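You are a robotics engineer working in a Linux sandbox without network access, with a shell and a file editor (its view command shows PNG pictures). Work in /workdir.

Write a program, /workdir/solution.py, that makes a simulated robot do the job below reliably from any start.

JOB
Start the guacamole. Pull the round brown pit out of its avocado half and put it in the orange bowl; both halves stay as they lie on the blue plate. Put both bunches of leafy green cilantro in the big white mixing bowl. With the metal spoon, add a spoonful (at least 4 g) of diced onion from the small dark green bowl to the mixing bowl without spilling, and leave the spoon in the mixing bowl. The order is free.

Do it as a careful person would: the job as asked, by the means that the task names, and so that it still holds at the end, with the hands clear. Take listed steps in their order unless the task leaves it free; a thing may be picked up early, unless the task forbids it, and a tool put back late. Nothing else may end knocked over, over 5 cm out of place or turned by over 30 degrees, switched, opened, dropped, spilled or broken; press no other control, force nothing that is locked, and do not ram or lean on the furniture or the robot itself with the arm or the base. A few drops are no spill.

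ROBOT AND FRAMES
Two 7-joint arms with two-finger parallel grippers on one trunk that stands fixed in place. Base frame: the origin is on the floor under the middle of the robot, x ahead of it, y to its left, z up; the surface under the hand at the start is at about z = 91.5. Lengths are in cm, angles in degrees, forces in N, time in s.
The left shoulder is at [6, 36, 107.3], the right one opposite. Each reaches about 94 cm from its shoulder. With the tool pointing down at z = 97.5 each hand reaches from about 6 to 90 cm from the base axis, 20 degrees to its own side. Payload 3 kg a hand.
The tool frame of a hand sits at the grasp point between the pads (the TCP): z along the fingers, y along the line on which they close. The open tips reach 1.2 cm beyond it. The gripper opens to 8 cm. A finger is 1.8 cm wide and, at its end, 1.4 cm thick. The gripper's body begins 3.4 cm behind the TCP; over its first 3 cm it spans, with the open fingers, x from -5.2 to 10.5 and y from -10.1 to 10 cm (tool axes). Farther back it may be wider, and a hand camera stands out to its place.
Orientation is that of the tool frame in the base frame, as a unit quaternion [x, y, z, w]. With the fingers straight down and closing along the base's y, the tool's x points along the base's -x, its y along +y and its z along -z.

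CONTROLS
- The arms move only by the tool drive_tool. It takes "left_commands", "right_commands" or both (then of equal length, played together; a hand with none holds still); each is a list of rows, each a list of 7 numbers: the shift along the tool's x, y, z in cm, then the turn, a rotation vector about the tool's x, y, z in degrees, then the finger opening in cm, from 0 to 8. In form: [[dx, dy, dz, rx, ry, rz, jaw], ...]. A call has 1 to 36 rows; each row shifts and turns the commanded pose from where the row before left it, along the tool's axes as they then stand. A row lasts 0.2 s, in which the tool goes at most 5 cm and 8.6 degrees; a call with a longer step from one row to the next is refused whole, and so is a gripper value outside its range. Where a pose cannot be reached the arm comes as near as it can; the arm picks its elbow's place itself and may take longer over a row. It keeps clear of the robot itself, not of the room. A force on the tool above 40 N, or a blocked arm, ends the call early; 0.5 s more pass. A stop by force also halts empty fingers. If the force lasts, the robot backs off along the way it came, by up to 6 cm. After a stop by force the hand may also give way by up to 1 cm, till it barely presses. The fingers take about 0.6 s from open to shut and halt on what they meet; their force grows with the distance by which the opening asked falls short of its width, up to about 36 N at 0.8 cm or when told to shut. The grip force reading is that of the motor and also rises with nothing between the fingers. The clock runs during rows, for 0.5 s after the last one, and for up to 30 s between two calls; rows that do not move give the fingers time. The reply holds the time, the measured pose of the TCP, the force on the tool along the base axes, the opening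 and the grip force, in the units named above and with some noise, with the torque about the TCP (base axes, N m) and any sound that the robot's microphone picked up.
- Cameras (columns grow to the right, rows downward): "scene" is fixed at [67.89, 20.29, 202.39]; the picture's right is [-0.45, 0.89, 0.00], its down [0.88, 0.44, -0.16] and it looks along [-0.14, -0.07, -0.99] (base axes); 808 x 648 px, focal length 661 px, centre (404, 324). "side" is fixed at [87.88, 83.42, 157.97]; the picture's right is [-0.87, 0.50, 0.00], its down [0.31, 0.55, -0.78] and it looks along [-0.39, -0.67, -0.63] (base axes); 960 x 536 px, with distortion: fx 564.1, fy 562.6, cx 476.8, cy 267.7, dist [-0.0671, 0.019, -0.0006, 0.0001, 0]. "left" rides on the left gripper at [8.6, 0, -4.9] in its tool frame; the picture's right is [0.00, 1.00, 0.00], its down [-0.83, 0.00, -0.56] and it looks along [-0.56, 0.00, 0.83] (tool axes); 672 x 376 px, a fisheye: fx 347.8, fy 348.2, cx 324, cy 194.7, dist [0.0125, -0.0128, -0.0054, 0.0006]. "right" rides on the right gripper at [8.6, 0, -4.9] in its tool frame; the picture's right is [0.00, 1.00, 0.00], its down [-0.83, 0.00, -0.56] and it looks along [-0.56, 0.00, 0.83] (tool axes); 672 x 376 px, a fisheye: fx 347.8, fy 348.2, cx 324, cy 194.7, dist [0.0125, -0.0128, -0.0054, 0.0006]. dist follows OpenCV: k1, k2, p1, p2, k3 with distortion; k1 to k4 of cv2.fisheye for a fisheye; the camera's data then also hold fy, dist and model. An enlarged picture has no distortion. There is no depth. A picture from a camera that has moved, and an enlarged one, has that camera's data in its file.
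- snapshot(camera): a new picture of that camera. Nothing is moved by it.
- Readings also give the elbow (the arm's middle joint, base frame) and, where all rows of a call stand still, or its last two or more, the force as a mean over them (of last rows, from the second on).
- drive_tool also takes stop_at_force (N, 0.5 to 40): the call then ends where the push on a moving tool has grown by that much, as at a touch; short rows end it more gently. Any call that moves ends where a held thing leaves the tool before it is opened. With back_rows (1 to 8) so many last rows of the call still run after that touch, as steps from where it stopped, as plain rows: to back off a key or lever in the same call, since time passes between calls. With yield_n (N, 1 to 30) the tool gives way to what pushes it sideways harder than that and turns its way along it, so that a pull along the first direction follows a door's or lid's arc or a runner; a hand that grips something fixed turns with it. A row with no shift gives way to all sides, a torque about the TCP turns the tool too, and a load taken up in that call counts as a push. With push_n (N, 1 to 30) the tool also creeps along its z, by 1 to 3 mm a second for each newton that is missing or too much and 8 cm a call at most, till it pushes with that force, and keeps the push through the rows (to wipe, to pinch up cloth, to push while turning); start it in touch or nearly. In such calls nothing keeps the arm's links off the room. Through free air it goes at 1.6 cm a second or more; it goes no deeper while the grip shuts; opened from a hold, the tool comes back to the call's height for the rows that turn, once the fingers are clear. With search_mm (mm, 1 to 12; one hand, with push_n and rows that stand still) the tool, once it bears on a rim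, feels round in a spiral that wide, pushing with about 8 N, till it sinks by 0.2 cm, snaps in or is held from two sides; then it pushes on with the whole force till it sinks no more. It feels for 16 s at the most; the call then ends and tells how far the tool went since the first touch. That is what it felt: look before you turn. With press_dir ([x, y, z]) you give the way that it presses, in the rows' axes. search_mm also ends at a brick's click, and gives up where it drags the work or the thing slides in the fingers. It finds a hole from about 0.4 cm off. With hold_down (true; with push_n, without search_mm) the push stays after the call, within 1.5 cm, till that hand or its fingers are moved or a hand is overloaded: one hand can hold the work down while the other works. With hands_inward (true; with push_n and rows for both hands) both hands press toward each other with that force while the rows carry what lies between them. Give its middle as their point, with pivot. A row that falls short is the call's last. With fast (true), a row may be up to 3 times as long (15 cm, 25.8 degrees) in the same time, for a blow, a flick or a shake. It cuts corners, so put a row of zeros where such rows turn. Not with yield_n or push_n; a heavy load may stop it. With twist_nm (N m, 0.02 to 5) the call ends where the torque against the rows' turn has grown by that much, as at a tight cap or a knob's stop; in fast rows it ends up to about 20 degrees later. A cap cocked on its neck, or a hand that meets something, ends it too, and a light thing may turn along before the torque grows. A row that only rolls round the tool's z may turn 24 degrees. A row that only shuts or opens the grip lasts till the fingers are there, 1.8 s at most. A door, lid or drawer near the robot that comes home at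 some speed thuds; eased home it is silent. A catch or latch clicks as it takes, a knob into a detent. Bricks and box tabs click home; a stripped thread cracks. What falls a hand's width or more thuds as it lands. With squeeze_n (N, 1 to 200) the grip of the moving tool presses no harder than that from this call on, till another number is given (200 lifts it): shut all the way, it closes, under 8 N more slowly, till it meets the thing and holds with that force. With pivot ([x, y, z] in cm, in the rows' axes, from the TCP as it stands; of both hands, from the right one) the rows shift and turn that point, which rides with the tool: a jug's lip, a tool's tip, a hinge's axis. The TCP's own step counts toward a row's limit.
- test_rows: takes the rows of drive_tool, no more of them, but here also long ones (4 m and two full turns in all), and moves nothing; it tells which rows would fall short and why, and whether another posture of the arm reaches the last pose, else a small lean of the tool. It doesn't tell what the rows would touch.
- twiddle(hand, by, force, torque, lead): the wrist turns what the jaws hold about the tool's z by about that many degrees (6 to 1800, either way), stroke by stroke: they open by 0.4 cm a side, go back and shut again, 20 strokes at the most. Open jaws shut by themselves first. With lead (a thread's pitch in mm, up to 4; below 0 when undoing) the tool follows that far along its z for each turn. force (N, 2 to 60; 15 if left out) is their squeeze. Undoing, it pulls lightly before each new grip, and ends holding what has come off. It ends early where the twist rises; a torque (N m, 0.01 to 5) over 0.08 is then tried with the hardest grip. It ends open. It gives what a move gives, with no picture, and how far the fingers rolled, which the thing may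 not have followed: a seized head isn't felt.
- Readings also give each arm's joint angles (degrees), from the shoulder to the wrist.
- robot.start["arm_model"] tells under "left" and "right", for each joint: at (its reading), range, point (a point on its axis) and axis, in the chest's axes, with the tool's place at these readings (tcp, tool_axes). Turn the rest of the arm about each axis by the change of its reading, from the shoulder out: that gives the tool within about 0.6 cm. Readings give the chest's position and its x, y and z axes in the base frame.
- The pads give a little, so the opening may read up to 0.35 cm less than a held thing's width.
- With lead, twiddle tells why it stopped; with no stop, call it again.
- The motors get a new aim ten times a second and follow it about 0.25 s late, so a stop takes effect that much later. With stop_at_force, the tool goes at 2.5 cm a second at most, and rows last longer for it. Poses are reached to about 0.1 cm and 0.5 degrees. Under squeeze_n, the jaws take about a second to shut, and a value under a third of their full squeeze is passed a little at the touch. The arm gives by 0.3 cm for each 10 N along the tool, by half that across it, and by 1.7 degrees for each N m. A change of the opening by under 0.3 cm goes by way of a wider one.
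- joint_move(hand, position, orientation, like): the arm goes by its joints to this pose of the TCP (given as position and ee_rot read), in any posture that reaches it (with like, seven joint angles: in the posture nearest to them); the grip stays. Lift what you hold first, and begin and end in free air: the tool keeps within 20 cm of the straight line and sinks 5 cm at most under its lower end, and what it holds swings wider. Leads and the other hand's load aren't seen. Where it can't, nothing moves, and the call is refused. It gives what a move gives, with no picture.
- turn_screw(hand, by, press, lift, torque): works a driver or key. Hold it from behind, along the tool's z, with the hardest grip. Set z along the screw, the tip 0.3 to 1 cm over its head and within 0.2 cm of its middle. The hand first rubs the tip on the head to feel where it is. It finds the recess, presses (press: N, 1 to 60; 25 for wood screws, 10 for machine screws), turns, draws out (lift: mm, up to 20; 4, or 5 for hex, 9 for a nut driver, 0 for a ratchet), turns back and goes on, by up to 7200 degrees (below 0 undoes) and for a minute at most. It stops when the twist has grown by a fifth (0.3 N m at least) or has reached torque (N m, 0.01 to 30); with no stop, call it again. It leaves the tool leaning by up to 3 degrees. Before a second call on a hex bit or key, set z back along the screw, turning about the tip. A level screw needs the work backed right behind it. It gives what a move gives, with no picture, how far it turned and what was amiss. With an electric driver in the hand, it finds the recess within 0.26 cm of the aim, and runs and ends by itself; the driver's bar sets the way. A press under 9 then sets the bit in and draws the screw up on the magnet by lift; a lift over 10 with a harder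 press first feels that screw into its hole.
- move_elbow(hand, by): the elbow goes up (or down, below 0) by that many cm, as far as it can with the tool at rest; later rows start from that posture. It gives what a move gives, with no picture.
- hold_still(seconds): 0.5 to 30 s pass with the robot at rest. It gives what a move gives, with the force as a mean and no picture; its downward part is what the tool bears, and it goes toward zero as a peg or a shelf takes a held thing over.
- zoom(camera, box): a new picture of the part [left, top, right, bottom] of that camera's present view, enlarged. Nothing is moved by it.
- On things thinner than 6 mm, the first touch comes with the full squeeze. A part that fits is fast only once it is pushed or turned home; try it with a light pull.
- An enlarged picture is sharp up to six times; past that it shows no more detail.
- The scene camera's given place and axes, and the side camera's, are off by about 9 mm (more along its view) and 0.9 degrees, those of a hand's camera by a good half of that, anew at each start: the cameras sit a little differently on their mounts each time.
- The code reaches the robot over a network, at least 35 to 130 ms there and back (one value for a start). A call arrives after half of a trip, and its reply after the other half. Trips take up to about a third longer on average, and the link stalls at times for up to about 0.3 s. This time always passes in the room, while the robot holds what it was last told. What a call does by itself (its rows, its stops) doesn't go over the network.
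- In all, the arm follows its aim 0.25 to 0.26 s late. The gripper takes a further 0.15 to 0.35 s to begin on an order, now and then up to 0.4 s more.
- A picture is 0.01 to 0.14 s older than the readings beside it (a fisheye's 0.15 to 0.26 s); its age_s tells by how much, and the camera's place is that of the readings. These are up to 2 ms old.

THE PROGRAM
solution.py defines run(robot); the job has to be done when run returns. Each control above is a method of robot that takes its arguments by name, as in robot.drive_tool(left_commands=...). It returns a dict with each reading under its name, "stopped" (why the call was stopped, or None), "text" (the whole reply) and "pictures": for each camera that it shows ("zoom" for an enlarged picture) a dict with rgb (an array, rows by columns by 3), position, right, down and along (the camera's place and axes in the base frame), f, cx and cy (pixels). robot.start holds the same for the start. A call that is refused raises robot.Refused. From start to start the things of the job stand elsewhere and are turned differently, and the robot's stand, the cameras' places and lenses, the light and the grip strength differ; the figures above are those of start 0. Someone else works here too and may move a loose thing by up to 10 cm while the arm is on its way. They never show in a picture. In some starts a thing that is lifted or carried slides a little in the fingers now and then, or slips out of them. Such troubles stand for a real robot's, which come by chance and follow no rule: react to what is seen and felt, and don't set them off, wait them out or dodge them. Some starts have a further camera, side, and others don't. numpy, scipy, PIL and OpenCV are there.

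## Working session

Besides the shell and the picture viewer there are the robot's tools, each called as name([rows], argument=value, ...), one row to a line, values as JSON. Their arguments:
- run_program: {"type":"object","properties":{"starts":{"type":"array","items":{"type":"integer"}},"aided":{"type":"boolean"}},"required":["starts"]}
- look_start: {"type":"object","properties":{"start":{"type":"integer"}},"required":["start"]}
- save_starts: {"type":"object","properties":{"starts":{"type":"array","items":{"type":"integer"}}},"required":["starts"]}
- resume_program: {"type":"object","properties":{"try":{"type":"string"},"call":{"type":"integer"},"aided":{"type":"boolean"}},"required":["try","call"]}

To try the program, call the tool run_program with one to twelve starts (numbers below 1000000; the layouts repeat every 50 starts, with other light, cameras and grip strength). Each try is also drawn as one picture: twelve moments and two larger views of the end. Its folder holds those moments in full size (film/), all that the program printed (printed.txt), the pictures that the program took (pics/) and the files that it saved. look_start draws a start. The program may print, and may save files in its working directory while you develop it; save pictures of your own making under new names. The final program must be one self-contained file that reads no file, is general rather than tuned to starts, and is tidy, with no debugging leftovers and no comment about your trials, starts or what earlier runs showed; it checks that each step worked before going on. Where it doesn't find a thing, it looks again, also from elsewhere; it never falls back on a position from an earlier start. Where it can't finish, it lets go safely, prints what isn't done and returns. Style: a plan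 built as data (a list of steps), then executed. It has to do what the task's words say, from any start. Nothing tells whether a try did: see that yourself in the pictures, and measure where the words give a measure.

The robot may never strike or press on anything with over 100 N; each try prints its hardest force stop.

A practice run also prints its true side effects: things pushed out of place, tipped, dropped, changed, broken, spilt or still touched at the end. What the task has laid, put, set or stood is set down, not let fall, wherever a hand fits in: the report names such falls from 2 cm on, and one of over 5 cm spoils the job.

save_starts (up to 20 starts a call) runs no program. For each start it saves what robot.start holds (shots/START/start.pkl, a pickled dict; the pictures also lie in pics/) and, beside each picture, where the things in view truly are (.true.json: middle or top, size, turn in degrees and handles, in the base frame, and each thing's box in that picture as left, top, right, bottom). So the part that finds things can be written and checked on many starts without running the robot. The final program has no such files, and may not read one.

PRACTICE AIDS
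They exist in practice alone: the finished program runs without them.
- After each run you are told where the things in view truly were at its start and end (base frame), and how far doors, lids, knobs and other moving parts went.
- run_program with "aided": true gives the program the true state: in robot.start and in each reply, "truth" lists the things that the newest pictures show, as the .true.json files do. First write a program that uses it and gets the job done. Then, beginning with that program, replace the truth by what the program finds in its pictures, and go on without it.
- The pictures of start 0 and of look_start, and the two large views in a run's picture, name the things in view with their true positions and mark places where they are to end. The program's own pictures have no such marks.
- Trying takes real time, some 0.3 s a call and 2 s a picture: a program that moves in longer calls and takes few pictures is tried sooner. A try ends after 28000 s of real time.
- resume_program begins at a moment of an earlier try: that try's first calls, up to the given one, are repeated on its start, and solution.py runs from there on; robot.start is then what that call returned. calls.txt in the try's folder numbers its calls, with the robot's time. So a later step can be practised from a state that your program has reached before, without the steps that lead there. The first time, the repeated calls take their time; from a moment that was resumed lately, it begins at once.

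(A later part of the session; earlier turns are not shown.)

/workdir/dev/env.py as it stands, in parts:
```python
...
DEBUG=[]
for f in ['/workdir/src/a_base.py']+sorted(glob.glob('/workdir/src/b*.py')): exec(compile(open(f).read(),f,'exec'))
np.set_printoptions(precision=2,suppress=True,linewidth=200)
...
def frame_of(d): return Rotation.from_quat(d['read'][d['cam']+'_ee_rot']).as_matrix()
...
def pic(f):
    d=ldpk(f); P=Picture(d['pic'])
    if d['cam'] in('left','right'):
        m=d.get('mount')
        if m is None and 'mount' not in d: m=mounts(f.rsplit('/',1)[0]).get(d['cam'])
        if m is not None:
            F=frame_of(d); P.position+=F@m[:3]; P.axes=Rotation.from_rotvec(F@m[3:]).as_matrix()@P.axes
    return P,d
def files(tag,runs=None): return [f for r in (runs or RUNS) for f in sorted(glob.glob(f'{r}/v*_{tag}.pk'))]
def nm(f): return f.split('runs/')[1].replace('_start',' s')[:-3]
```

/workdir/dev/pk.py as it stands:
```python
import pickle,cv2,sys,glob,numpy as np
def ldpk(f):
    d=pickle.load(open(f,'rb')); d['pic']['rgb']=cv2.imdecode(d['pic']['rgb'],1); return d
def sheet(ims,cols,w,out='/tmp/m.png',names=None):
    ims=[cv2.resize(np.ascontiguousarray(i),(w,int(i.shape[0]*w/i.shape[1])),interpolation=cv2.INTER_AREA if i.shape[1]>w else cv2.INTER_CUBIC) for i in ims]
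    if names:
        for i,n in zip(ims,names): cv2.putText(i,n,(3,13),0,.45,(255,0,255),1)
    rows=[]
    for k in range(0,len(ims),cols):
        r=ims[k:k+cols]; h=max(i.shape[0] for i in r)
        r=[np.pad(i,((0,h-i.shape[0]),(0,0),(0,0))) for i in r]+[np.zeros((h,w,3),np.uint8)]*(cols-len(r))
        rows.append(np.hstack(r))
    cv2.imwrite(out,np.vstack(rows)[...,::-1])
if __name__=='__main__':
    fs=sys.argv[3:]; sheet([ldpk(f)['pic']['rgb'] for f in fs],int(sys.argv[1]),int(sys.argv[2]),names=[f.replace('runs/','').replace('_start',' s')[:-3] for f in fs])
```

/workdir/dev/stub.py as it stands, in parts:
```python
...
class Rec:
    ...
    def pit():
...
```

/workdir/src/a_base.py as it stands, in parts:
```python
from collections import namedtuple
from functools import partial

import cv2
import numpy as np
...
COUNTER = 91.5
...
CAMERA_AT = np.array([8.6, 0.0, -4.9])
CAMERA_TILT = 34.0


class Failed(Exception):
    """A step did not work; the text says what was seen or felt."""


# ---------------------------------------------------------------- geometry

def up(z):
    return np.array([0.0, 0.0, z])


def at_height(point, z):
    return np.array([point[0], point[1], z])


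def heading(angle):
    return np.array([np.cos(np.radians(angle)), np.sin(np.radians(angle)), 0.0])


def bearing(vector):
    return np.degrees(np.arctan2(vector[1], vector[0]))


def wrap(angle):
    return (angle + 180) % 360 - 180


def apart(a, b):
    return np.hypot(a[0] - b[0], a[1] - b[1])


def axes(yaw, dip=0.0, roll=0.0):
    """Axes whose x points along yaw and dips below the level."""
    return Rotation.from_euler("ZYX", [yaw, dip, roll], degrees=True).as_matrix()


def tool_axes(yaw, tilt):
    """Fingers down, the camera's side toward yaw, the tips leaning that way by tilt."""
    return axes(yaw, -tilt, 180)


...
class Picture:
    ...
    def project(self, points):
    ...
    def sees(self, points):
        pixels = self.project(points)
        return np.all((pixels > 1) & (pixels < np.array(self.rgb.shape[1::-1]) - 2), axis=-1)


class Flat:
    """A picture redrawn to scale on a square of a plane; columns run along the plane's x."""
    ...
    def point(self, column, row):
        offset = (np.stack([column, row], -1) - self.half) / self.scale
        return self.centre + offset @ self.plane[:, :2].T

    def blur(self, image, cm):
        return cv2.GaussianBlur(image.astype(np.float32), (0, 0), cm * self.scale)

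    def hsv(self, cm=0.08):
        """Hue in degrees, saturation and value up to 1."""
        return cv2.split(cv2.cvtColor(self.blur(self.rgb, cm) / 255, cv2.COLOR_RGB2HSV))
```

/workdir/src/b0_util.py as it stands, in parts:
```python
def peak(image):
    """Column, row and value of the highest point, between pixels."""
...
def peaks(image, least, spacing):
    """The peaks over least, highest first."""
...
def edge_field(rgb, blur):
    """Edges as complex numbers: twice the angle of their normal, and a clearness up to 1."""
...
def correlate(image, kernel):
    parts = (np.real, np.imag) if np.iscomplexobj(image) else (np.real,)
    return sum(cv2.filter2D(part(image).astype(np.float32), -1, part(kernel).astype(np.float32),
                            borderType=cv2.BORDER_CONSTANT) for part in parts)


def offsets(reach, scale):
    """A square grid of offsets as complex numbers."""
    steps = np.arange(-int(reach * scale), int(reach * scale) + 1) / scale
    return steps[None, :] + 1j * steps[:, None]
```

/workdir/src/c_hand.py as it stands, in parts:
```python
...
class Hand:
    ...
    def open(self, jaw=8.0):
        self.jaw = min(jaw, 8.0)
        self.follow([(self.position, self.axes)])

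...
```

View /tmp/m.png

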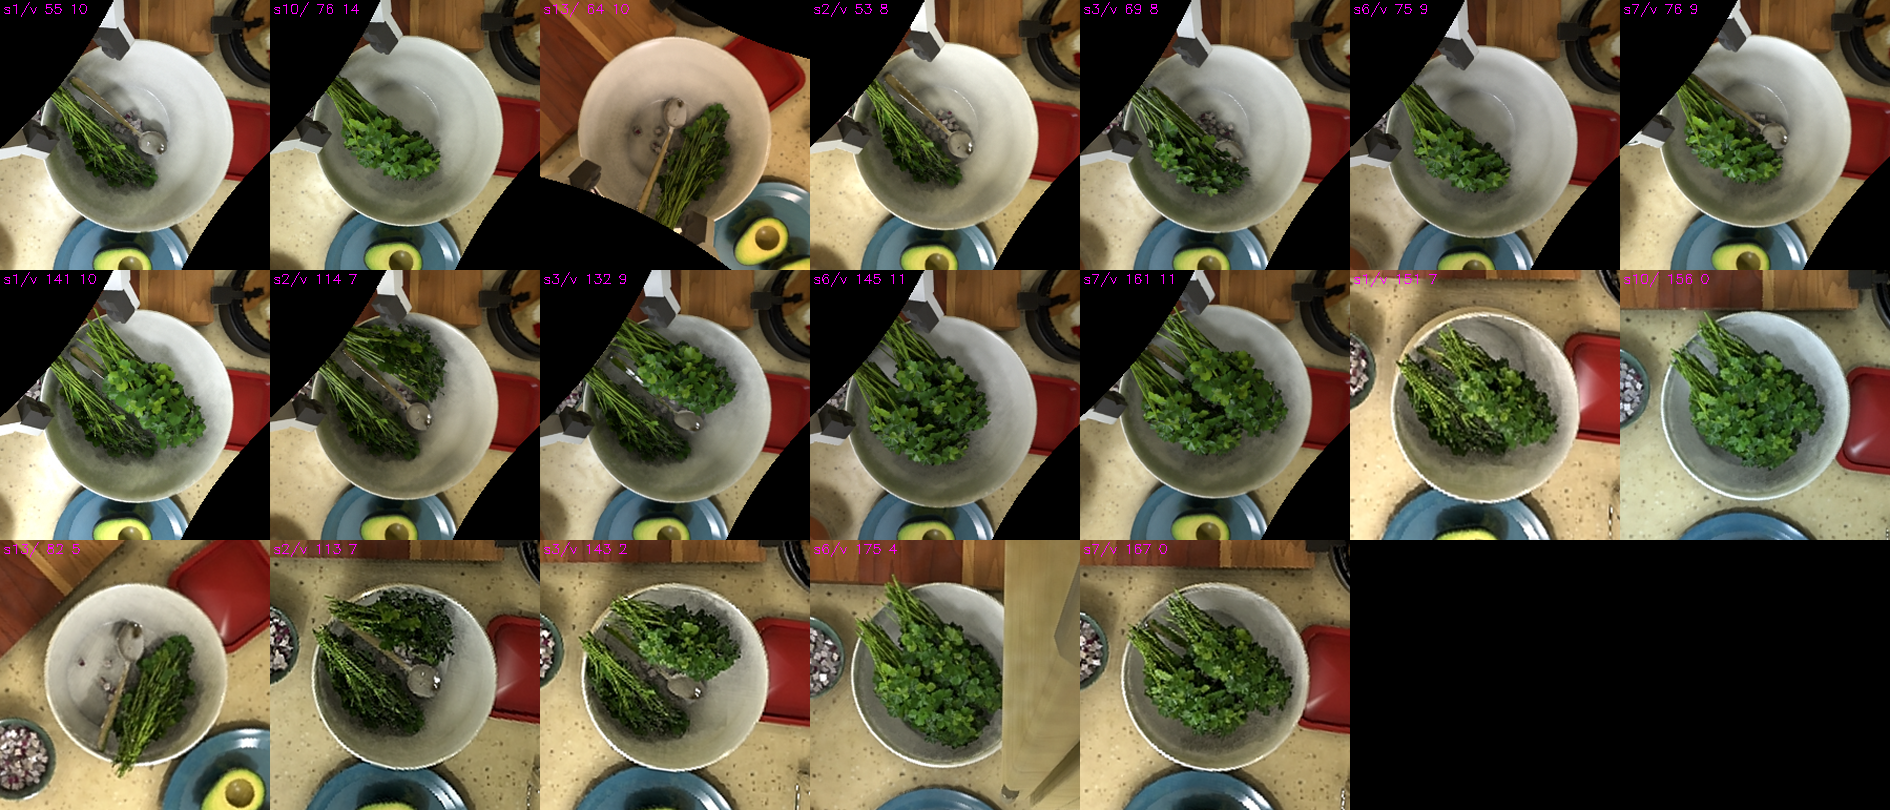

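```bash
cd /workdir; cat > src/b2_find.py <<'EOF'
# ---------------------------------------------------------------- finding things
# Each finder takes a picture, a point to search round and a reach, and gives a Found or None.

Found = namedtuple("Found", "centre yaw", defaults=[0.0])
Colours = namedtuple("Colours", "hue saturation value redness")


def ring_colours(picture, centre, inner, outer):
    """The colours between two radii round a centre."""
    points = centre + np.array([radius * heading(angle) for angle in range(0, 360, 5)
                                for radius in np.linspace(inner, outer, 5)])
    x, y = np.round(picture.project(points[picture.sees(points)])).astype(int).T
    rgb = np.float32(picture.rgb[y, x] if len(x) else [[0, 0, 0]]) + 1
    return Colours(*cv2.cvtColor(rgb[None] / 256, cv2.COLOR_RGB2HSV)[0].T,
                   np.log(rgb[:, 0] / rgb[:, 1]))


def usual(colours):
    return Colours(*np.median(colours, axis=1))


def blue(hue, saturation, value, *_):
    return (hue > 150) & (hue < 235) & (saturation > 0.22) & (value > 0.1)


def find_rim(picture, near, reach, radius, z, fits):
    """The clearest round rim of that radius and height whose colours fit."""
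    far = reach > 30
    flat = Flat(picture, at_height(near, z), reach + radius + 1, 6 if far else 10)
    grid = offsets(radius + 1, flat.scale)
    ring = np.exp(-((np.abs(grid) - radius) * flat.scale / 1.3) ** 2)
    ring /= ring.sum()
    seen = ndimage.binary_erosion(flat.valid, iterations=3)
    score = correlate(edge_field(flat.rgb, 1.2) * seen, ring * np.exp(2j * np.angle(grid)))
    score *= (flat.radius < reach) / np.maximum(correlate(seen, ring), 0.6)
    for column, row, v in peaks(score, 0.55 if far else 0.38, 1.5 * flat.scale):
        centre = flat.point(column, row)
        if fits(partial(ring_colours, picture, centre)):
            DEBUG.append(v)
            return Found(at_height(centre, COUNTER))
    return None


def find_mixing_bowl(picture, near, reach):
    def fits(colours):
        wall = colours(9.3, 10.4)
        return np.mean((wall.saturation < 0.42) & (wall.value > 0.3) & (wall.redness > -0.15)) > 0.3

    return find_rim(picture, near, reach, 10.8, COUNTER + 9.1, fits)


def find_onion_bowl(picture, near, reach):
    def fits(colours):
        wall, onion = usual(colours(4.3, 4.8)), usual(colours(1.5, 3.2))
        return (wall.value < 0.5 and wall.redness < 0.15 and onion.saturation < 0.45
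                and onion.redness > wall.redness + 0.06)

    return find_rim(picture, near, reach, 5.05, COUNTER + 4.8, fits)


def find_orange_bowl(picture, near, reach):
    def fits(colours):
        lip = max(usual(colours(r, r + 0.15)).redness for r in np.arange(6.3, 7.2, 0.15))
        inside = usual(colours(3, 5.5))
        return inside.value > 0.35 and inside.saturation < 0.6 and -0.05 < inside.redness < lip - 0.1

    return find_rim(picture, near, reach, 6.75, COUNTER + 5.3, fits)


def find_plate(picture, near, reach):
    flat = Flat(picture, at_height(near, COUNTER + 1), reach + 11, 3)
    disc = np.abs(offsets(11, flat.scale)) < 11
    share = correlate(blue(*flat.hsv(0.3)) & flat.valid, disc / disc.sum())
    column, row, score = peak(share * (flat.radius < reach))
    return Found(flat.point(column, row)) if score > 0.3 else None


def find_pit(picture, near, reach):
    """The pit in its avocado half, or lying loose."""
    def best(flat, reach):
        hue, saturation, value = flat.hsv()
        brown = (np.abs(wrap(hue - 15)) < 20) & (saturation > 0.45) & (value > 0.1) & flat.valid
        size = np.abs(offsets(2.8, flat.scale))
        inside, around = [
            correlate(brown, zone) / np.maximum(correlate(flat.valid, zone), 0.7 * zone.sum())
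            for zone in (size < 1.75, (size > 1.75) & (size < 2.6))]
        column, row, score = peak((inside - around) * (flat.radius < reach))
        return flat.point(column, row), score

    centre, _ = best(Flat(picture, at_height(near, PIT_SEATED), reach + 3, 10), reach)
    sight = centre - picture.position
    facing = axes(bearing(sight), np.degrees(np.arctan2(-sight[2], np.hypot(*sight[:2]))) - 90)
    centre, score = best(Flat(picture, centre, 4.5, 20, facing), 1.5)
    close, wide = [np.mean(blue(*ring_colours(picture, centre, *radii)))
                   for radii in ((2.1, 2.6), (4, 6))]
    z = PIT_SEATED if wide > 0.2 and close < 0.3 else PIT_LOOSE
    sight = centre - picture.position
    DEBUG.append(score)
    return Found(centre + sight * (z - centre[2]) / sight[2]) if score > 0.55 else None


def flesh_round(picture, pit):
    """Where avocado flesh shows round the pit."""
    flat = Flat(picture, pit, 5, 10)
    hue, saturation, value = flat.hsv()
    return (hue > 42) & (hue < 110) & (saturation > 0.45) & (value > 0.25) & flat.valid


def spoon_outline():
    """Points round the spoon as it lies: along it from its middle, across it, over the counter."""
    along, across, height = np.array([
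        (-9.4, 0.0, 0.2), (-9.2, 0.4, 0.2), (-8.6, 0.58, 0.2), (-5.5, 0.57, 0.5), (-2.5, 0.45, 1.0),
        (1.5, 0.3, 1.6), (2.7, 0.27, 1.7), (3.3, 0.45, 1.5), (4.0, 1.3, 1.4), (5.0, 1.8, 1.3),
        (6.1, 1.93, 1.2), (7.0, 1.8, 1.2), (8.0, 1.4, 1.2), (8.8, 0.85, 1.2), (9.25, 0.4, 1.2),
        (9.35, 0.0, 1.2)]).T
    knots = np.r_[0, np.cumsum(np.hypot(np.diff(along), np.diff(across)))]
    side = PchipInterpolator(knots, np.c_[along, across, height])(np.arange(0.1, knots[-1], 0.2))
    return np.r_[side, side[::-1] * [1, -1, 1]]


SPOON = spoon_outline()
SPOON_PARTS = SPOON[:, 0] > 3.3, SPOON[:, 0] <= 3.3


def spoon_match(picture, field, origin, frame):
    """How well the edges of a picture follow both the spoon's head and its handle in that pose."""
    points = origin + SPOON @ frame.T
    pixels = picture.project(points)
    way = (np.roll(pixels, 1, axis=0) - np.roll(pixels, -1, axis=0)) @ [1, 1j]
    edges = ndimage.map_coordinates(field, pixels.T[::-1], order=1)
    match, seen = -np.real(edges * np.exp(-2j * np.angle(way))), picture.sees(points)
    head, handle = [match[part & seen].sum() / max(np.sum(part & seen), 0.45 * part.sum())
                    for part in SPOON_PARTS]
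    return (head + handle + 2 * min(head, handle)) / 4


def find_spoon(picture, near, reach):
    """The spoon lying on the counter; its yaw points to its head."""
    flat = Flat(picture, at_height(near, COUNTER + 1.2), reach + 10, 7)
    field = edge_field(flat.rgb, 1.0) * ndimage.binary_erosion(flat.valid, iterations=3)
    guesses, half = [], 10 * flat.scale
    for yaw in range(0, 360, 4):
        outline = SPOON[:, :2] @ [1, 1j] * np.exp(1j * np.radians(yaw)) * flat.scale
        normals = -np.exp(2j * np.angle(np.roll(outline, 1) - np.roll(outline, -1)))
        score = flat.radius < reach
        for part in SPOON_PARTS:
            kernel, at = np.zeros((2 * half + 1,) * 2, complex), np.round(outline[part])
            np.add.at(kernel, (half + at.imag.astype(int), half + at.real.astype(int)), normals[part])
            score = score * np.maximum(correlate(field, kernel), 0)
        column, row, top = peak(score)
        guesses.append((top, (*flat.point(column, row)[:2], yaw)))
    field = edge_field(picture.rgb, 1.0)
    pose, score = best_fit(
        lambda pose: spoon_match(picture, field, at_height(pose, COUNTER), axes(pose[2])),
        [pose for _, pose in sorted(guesses)[-8:]], [0.3, 0.3, 2])
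    DEBUG.append(score)
    return Found(at_height(pose, COUNTER), pose[2]) if score > 0.33 else None


def spoon_grip(picture, position, frame):
    """How far the held spoon has slid forward and dipped in the fingers; None if it isn't there."""
    field = edge_field(picture.rgb, 1.3)

    def match(grip):
        slide, dip, across = grip
        level = frame @ tool_axes(0, SPOON_TILT).T @ axes(0, dip)
        origin = position + level @ ([slide, across, 0] - SPOON_GRIP)
        return spoon_match(picture, field, origin, level) - 0.003 * abs(dip)

    grip, score = best_fit(match, product(np.arange(-3, 3.6, 0.25), np.arange(-15, 41, 2.5),
                                          (-0.12, 0, 0.12)), [0.1, 1, 0.05])
    DEBUG.append((grip, score))
    return grip[:2] if score > 0.3 else None


def spoon_leans_in(picture, bowl, yaw):
    """Whether the spoon leans in the mixing bowl, about along yaw."""
    field = edge_field(picture.rgb, 1.3)

    def match(pose):
        ahead, across, turn, dip = pose
        frame = axes(yaw + turn, dip)
        tip = bowl + axes(yaw) @ [ahead, across, 1.5]
        return spoon_match(picture, field, tip - frame @ SPOON_TIP, frame)

    poses = product(np.arange(1, 7.5, 0.5), np.arange(-2.5, 2.6, 0.3), range(-15, 16, 3), (27, 34))
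    DEBUG.append(best_fit(match, product(np.arange(1, 7.5, 0.5), np.arange(-2.5, 2.6, 0.3), range(-15, 16, 3), (27, 34)), [0.2, 0.2, 1, 2]))
    return best_fit(match, poses, [0.2, 0.2, 1, 2])[1] > 0.3
EOF
cat > src/b3_herb.py <<'EOF'


def onion_area(picture, bowl):
    """How many square cm of the mixing bowl's floor are covered by diced onion."""
    flat = Flat(picture, at_height(bowl, COUNTER + 1.3), 7, 25)
    red, green, blue_part = np.log(flat.blur(flat.rgb, 0.06) + 10).transpose(2, 0, 1)
    pink = (2 * red + blue_part) / 3 - green
    floor = flat.valid & (flat.radius < 6)
    dice = floor & (pink > np.median(pink[flat.radius < 6]) + 0.02)
    return ndimage.binary_opening(dice, iterations=4).sum() / flat.scale ** 2


def leafy(flat):
    """Where the view shows dark green leaves; cut limes are brighter and smooth."""
    hue, saturation, value = flat.hsv(0.1)
    green = (hue > 58) & (hue < 150) & (saturation > 0.42) & (value > 0.07) & flat.valid
    bright = value > 1.4 * min(np.median(np.r_[value[green], 0.25]), 0.3)
    smooth = ndimage.binary_opening(bright, np.abs(offsets(1.5, flat.scale)) < 1.5)
    return green & ~ndimage.binary_dilation(smooth, iterations=int(0.4 * flat.scale))


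def leaf_area(picture, bowl):
    """How many square cm within the mixing bowl's rim are covered by leaves."""
    flat = Flat(picture, at_height(bowl, COUNTER + 8.5), 12, 8)
    return np.sum(leafy(flat) & (flat.radius < 11)) / flat.scale ** 2


def find_bunches(picture, near, reach, bowl):
    """The bunches of cilantro outside the mixing bowl; a yaw points from stems to leaves."""
    flat = Flat(picture, at_height(near, COUNTER + 6), reach + 11, 6)
    leaves = leafy(flat) & (np.linalg.norm(flat.points[..., :2] - bowl[:2], axis=-1) > 12)
    view = np.where(leaves, 1.0, -0.6 * flat.valid)[::2, ::2]
    grid = offsets(12, flat.scale / 2)

    def shape(yaw, margin=0.0):
        local = grid * np.exp(-1j * np.radians(yaw))
        half_width = np.interp(local.real, [-10.5, -9.5, -6, -2, 6.5, 9, 10.5],
                               [-2, 1.2, 1.8, 3.1, 3.1, 1.8, -2])
        return np.clip((half_width + margin - np.abs(local.imag)) * 2 + 0.5, 0, 1)

    def fit(yaw):
        score = correlate(view, (1.5 * shape(yaw) - 0.5 * shape(yaw, 1)) / shape(yaw).sum())
        return (*peak(np.where(flat.radius[::2, ::2] < reach, score, 0)), yaw)

    bunches = []
    for _ in range(2):
        column, row, score, yaw = max(map(fit, range(0, 360, 3)), key=lambda top: top[2])
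        DEBUG.append(score)
        if score < 0.5:
            break
        bunches.append(Found(flat.point(2 * column, 2 * row), yaw))
        middle = np.zeros_like(view)
        middle[round(row), round(column)] = 1
        view[correlate(middle, shape(yaw + 180)) > 0.5] = -0.3
    return bunches


def find_cilantro(picture, near, reach, bowl):
    """Where to grip the bunch nearest the bowl; one finger goes into the crease to a neighbour."""
    bunches = sorted(find_bunches(picture, near, reach, bowl), key=lambda b: apart(b.centre, bowl))
    if not bunches:
        return None
    (centre, yaw), other = bunches[0], bunches[-1]
    if 3 < apart(centre, other.centre) < 10 and abs(wrap(other.yaw - yaw)) < 30:
        yaw += wrap(other.yaw - yaw) * 0.75
        across = (centre - other.centre) @ heading(yaw + 90)
        centre = centre + heading(yaw + 90) * (np.sign(across) * 5.1 - across / 2)
    return Found(centre - 1.8 * heading(yaw), yaw)


def still_there(before, after, point):
    """Whether two pictures show the same leaves at the point."""
    old, new = [flat.blur(flat.rgb[..., 1], 0.15) - flat.blur(flat.rgb[..., 1], 1.0)
                for flat in (Flat(before, point, 3, 8), Flat(after, point, 3.9, 8))]
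    DEBUG.append(peak(cv2.matchTemplate(new, old, cv2.TM_CCOEFF_NORMED)))
    return cv2.matchTemplate(new, old, cv2.TM_CCOEFF_NORMED).max() > 0.4


EOF
cat >> src/b0_util.py <<'EOF'
def best_fit(score, guesses, steps):
    """The highest score that is reached uphill from the best few guesses, and where."""
    def climb(start):
        corners = start + np.r_[np.zeros((1, len(steps))), np.diag(steps)]
        return optimize.minimize(lambda x: -score(x), start, method="Nelder-Mead",
                                 options={"initial_simplex": corners, "xatol": 0.01, "fatol": 0.001})

    top = min(map(climb, sorted(np.array(list(guesses)), key=score)[-8:]), key=lambda top: top.fun)
    return top.x, -top.fun


EOF
python3 - <<'EOF'
s=open('/workdir/src/a_base.py').read()
s=s.replace("from functools import partial\n","from functools import partial\nfrom itertools import product\n")
s=s.replace('''CAMERA_TILT = 34.0
''','''CAMERA_TILT = 34.0
ARM_REACH = 70.3

PIT_SEATED = COUNTER + 3.8
PIT_LOOSE = COUNTER + 2.0
SPOON_GRIP = np.array([-3.0, 0.0, 1.6])
SPOON_TIP = np.array([9.4, 0.0, 1.3])
SPOON_TILT = 35.0
ENOUGH_ONION = 10.0
LEAF_COVER = {1: 35.0, 2: 98.0}
''')
open('/workdir/src/a_base.py','w').write(s)
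s=open('/workdir/src/b1_calib.py').read()
open('/workdir/src/b1_calib.py','w').write(s.rstrip()+'\n\n\n')
EOF
cat > /tmp/t4.py <<'EOF'
exec(open('/workdir/dev/env.py').read())
for f in files('spoonin'):
    P,d=pic(f); m=at_height(d['T']['mixing bowl'][0]['centre'],COUNTER); t=time.time(); print(nm(f),spoon_leans_in(P,m,bearing(frame_of(d)[:,0])),DEBUG[-1],round(time.time()-t,1))
for tag in('pit9','pit3','pitshut','pitin'):
    print(tag,[(lambda r,c:None if r is None else '%.2f %.1f %.2f'%(apart(r.centre,c),r.centre[2],DEBUG[-1]))(find_pit(P,c,12),c) for f in files(tag) for P,d in [pic(f)] for c in [np.array(d['T']['avocado pit'][0]['centre'])]])
for f,g in zip(files('pitshut'),files('pitup')):
    P,d=pic(f); Q,e=pic(g); p=np.array(d['read'][d['cam']+'_position']); q=np.array(e['read'][e['cam']+'_position']); a=flesh_round(P,p-up(1)); b=flesh_round(Q,q-up(1)); c=flesh_round(Q,p-up(1))
    print(a.sum()/100,'along %.2f stay %.2f'%((a&b).sum()/(a|b).sum(),(a&c).sum()/(a|c).sum()))
EOF
python3 /tmp/t4.py
```

```text
020 s1/v20_spoonin True (array([ 7.32, -0.28,  0.13, 26.94]), np.float64(0.6135638613410654)) 1.8
021 s10/v20_spoonin False (array([  4.98,   2.23, -12.16,  12.83]), np.float64(0.2301433067853279)) 1.8
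021 s13/v20_spoonin True (array([ 6.57, -0.3 , -2.33, 23.41]), np.float64(0.6215765094147516)) 1.9
021 s2/v20_spoonin True (array([ 4.11,  0.2 ,  1.28, 30.59]), np.float64(0.5942436216210716)) 1.8
021 s3/v20_spoonin True (array([ 7.26,  0.63,  2.14, 26.7 ]), np.float64(0.6109095966096527)) 1.8
021 s6/v20_spoonin False (array([  5.28,   2.2 , -14.62,  10.95]), np.float64(0.23756725484023825)) 1.9
021 s7/v20_spoonin True (array([ 6.98, -1.6 , -4.53, 26.15]), np.float64(0.5660453011531779)) 1.8
pit9 ['0.09 95.3 0.80', '0.24 95.3 0.88', '0.20 95.3 0.79', '0.18 95.3 0.95', '0.11 95.3 0.82', '0.14 95.3 0.76', '0.09 95.3 0.83', '0.02 95.3 0.87', '0.02 95.3 0.85', '0.18 95.3 0.77']
pit3 ['0.06 95.3 0.82', '0.22 95.3 0.87', '0.17 95.3 0.78', '0.30 95.3 0.92', '0.07 95.3 0.85', '0.36 95.3 0.75', '0.07 95.3 0.81', '0.25 95.3 0.88', '0.27 95.3 0.87', '0.24 95.3 0.75']
pitshut ['0.31 95.3 0.74', '0.53 95.3 0.87', '0.50 95.3 0.76', '0.89 95.3 0.92', '0.52 95.3 0.80', '0.34 95.3 0.74', '0.55 95.3 0.78', '0.71 95.3 0.85', '0.76 95.3 0.84', '0.28 95.3 0.73']
pitin ['0.15 93.5 0.69', '0.30 93.5 0.74', '0.55 93.5 0.68', '0.55 93.5 0.87', '0.30 93.5 0.71', '0.59 93.5 0.63', '0.32 93.5 0.69', '0.12 93.5 0.75', '0.18 93.5 0.75', '0.45 93.5 0.65']
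13.79 along 0.30 stay 0.56
19.21 along 0.35 stay 0.65
11.47 along 0.22 stay 0.46
18.81 along 0.27 stay 0.69
13.71 along 0.28 stay 0.56
8.05 along 0.28 stay 0.27
13.16 along 0.26 stay 0.52
14.35 along 0.25 stay 0.58
14.35 along 0.24 stay 0.60
12.3 along 0.21 stay 0.51
```

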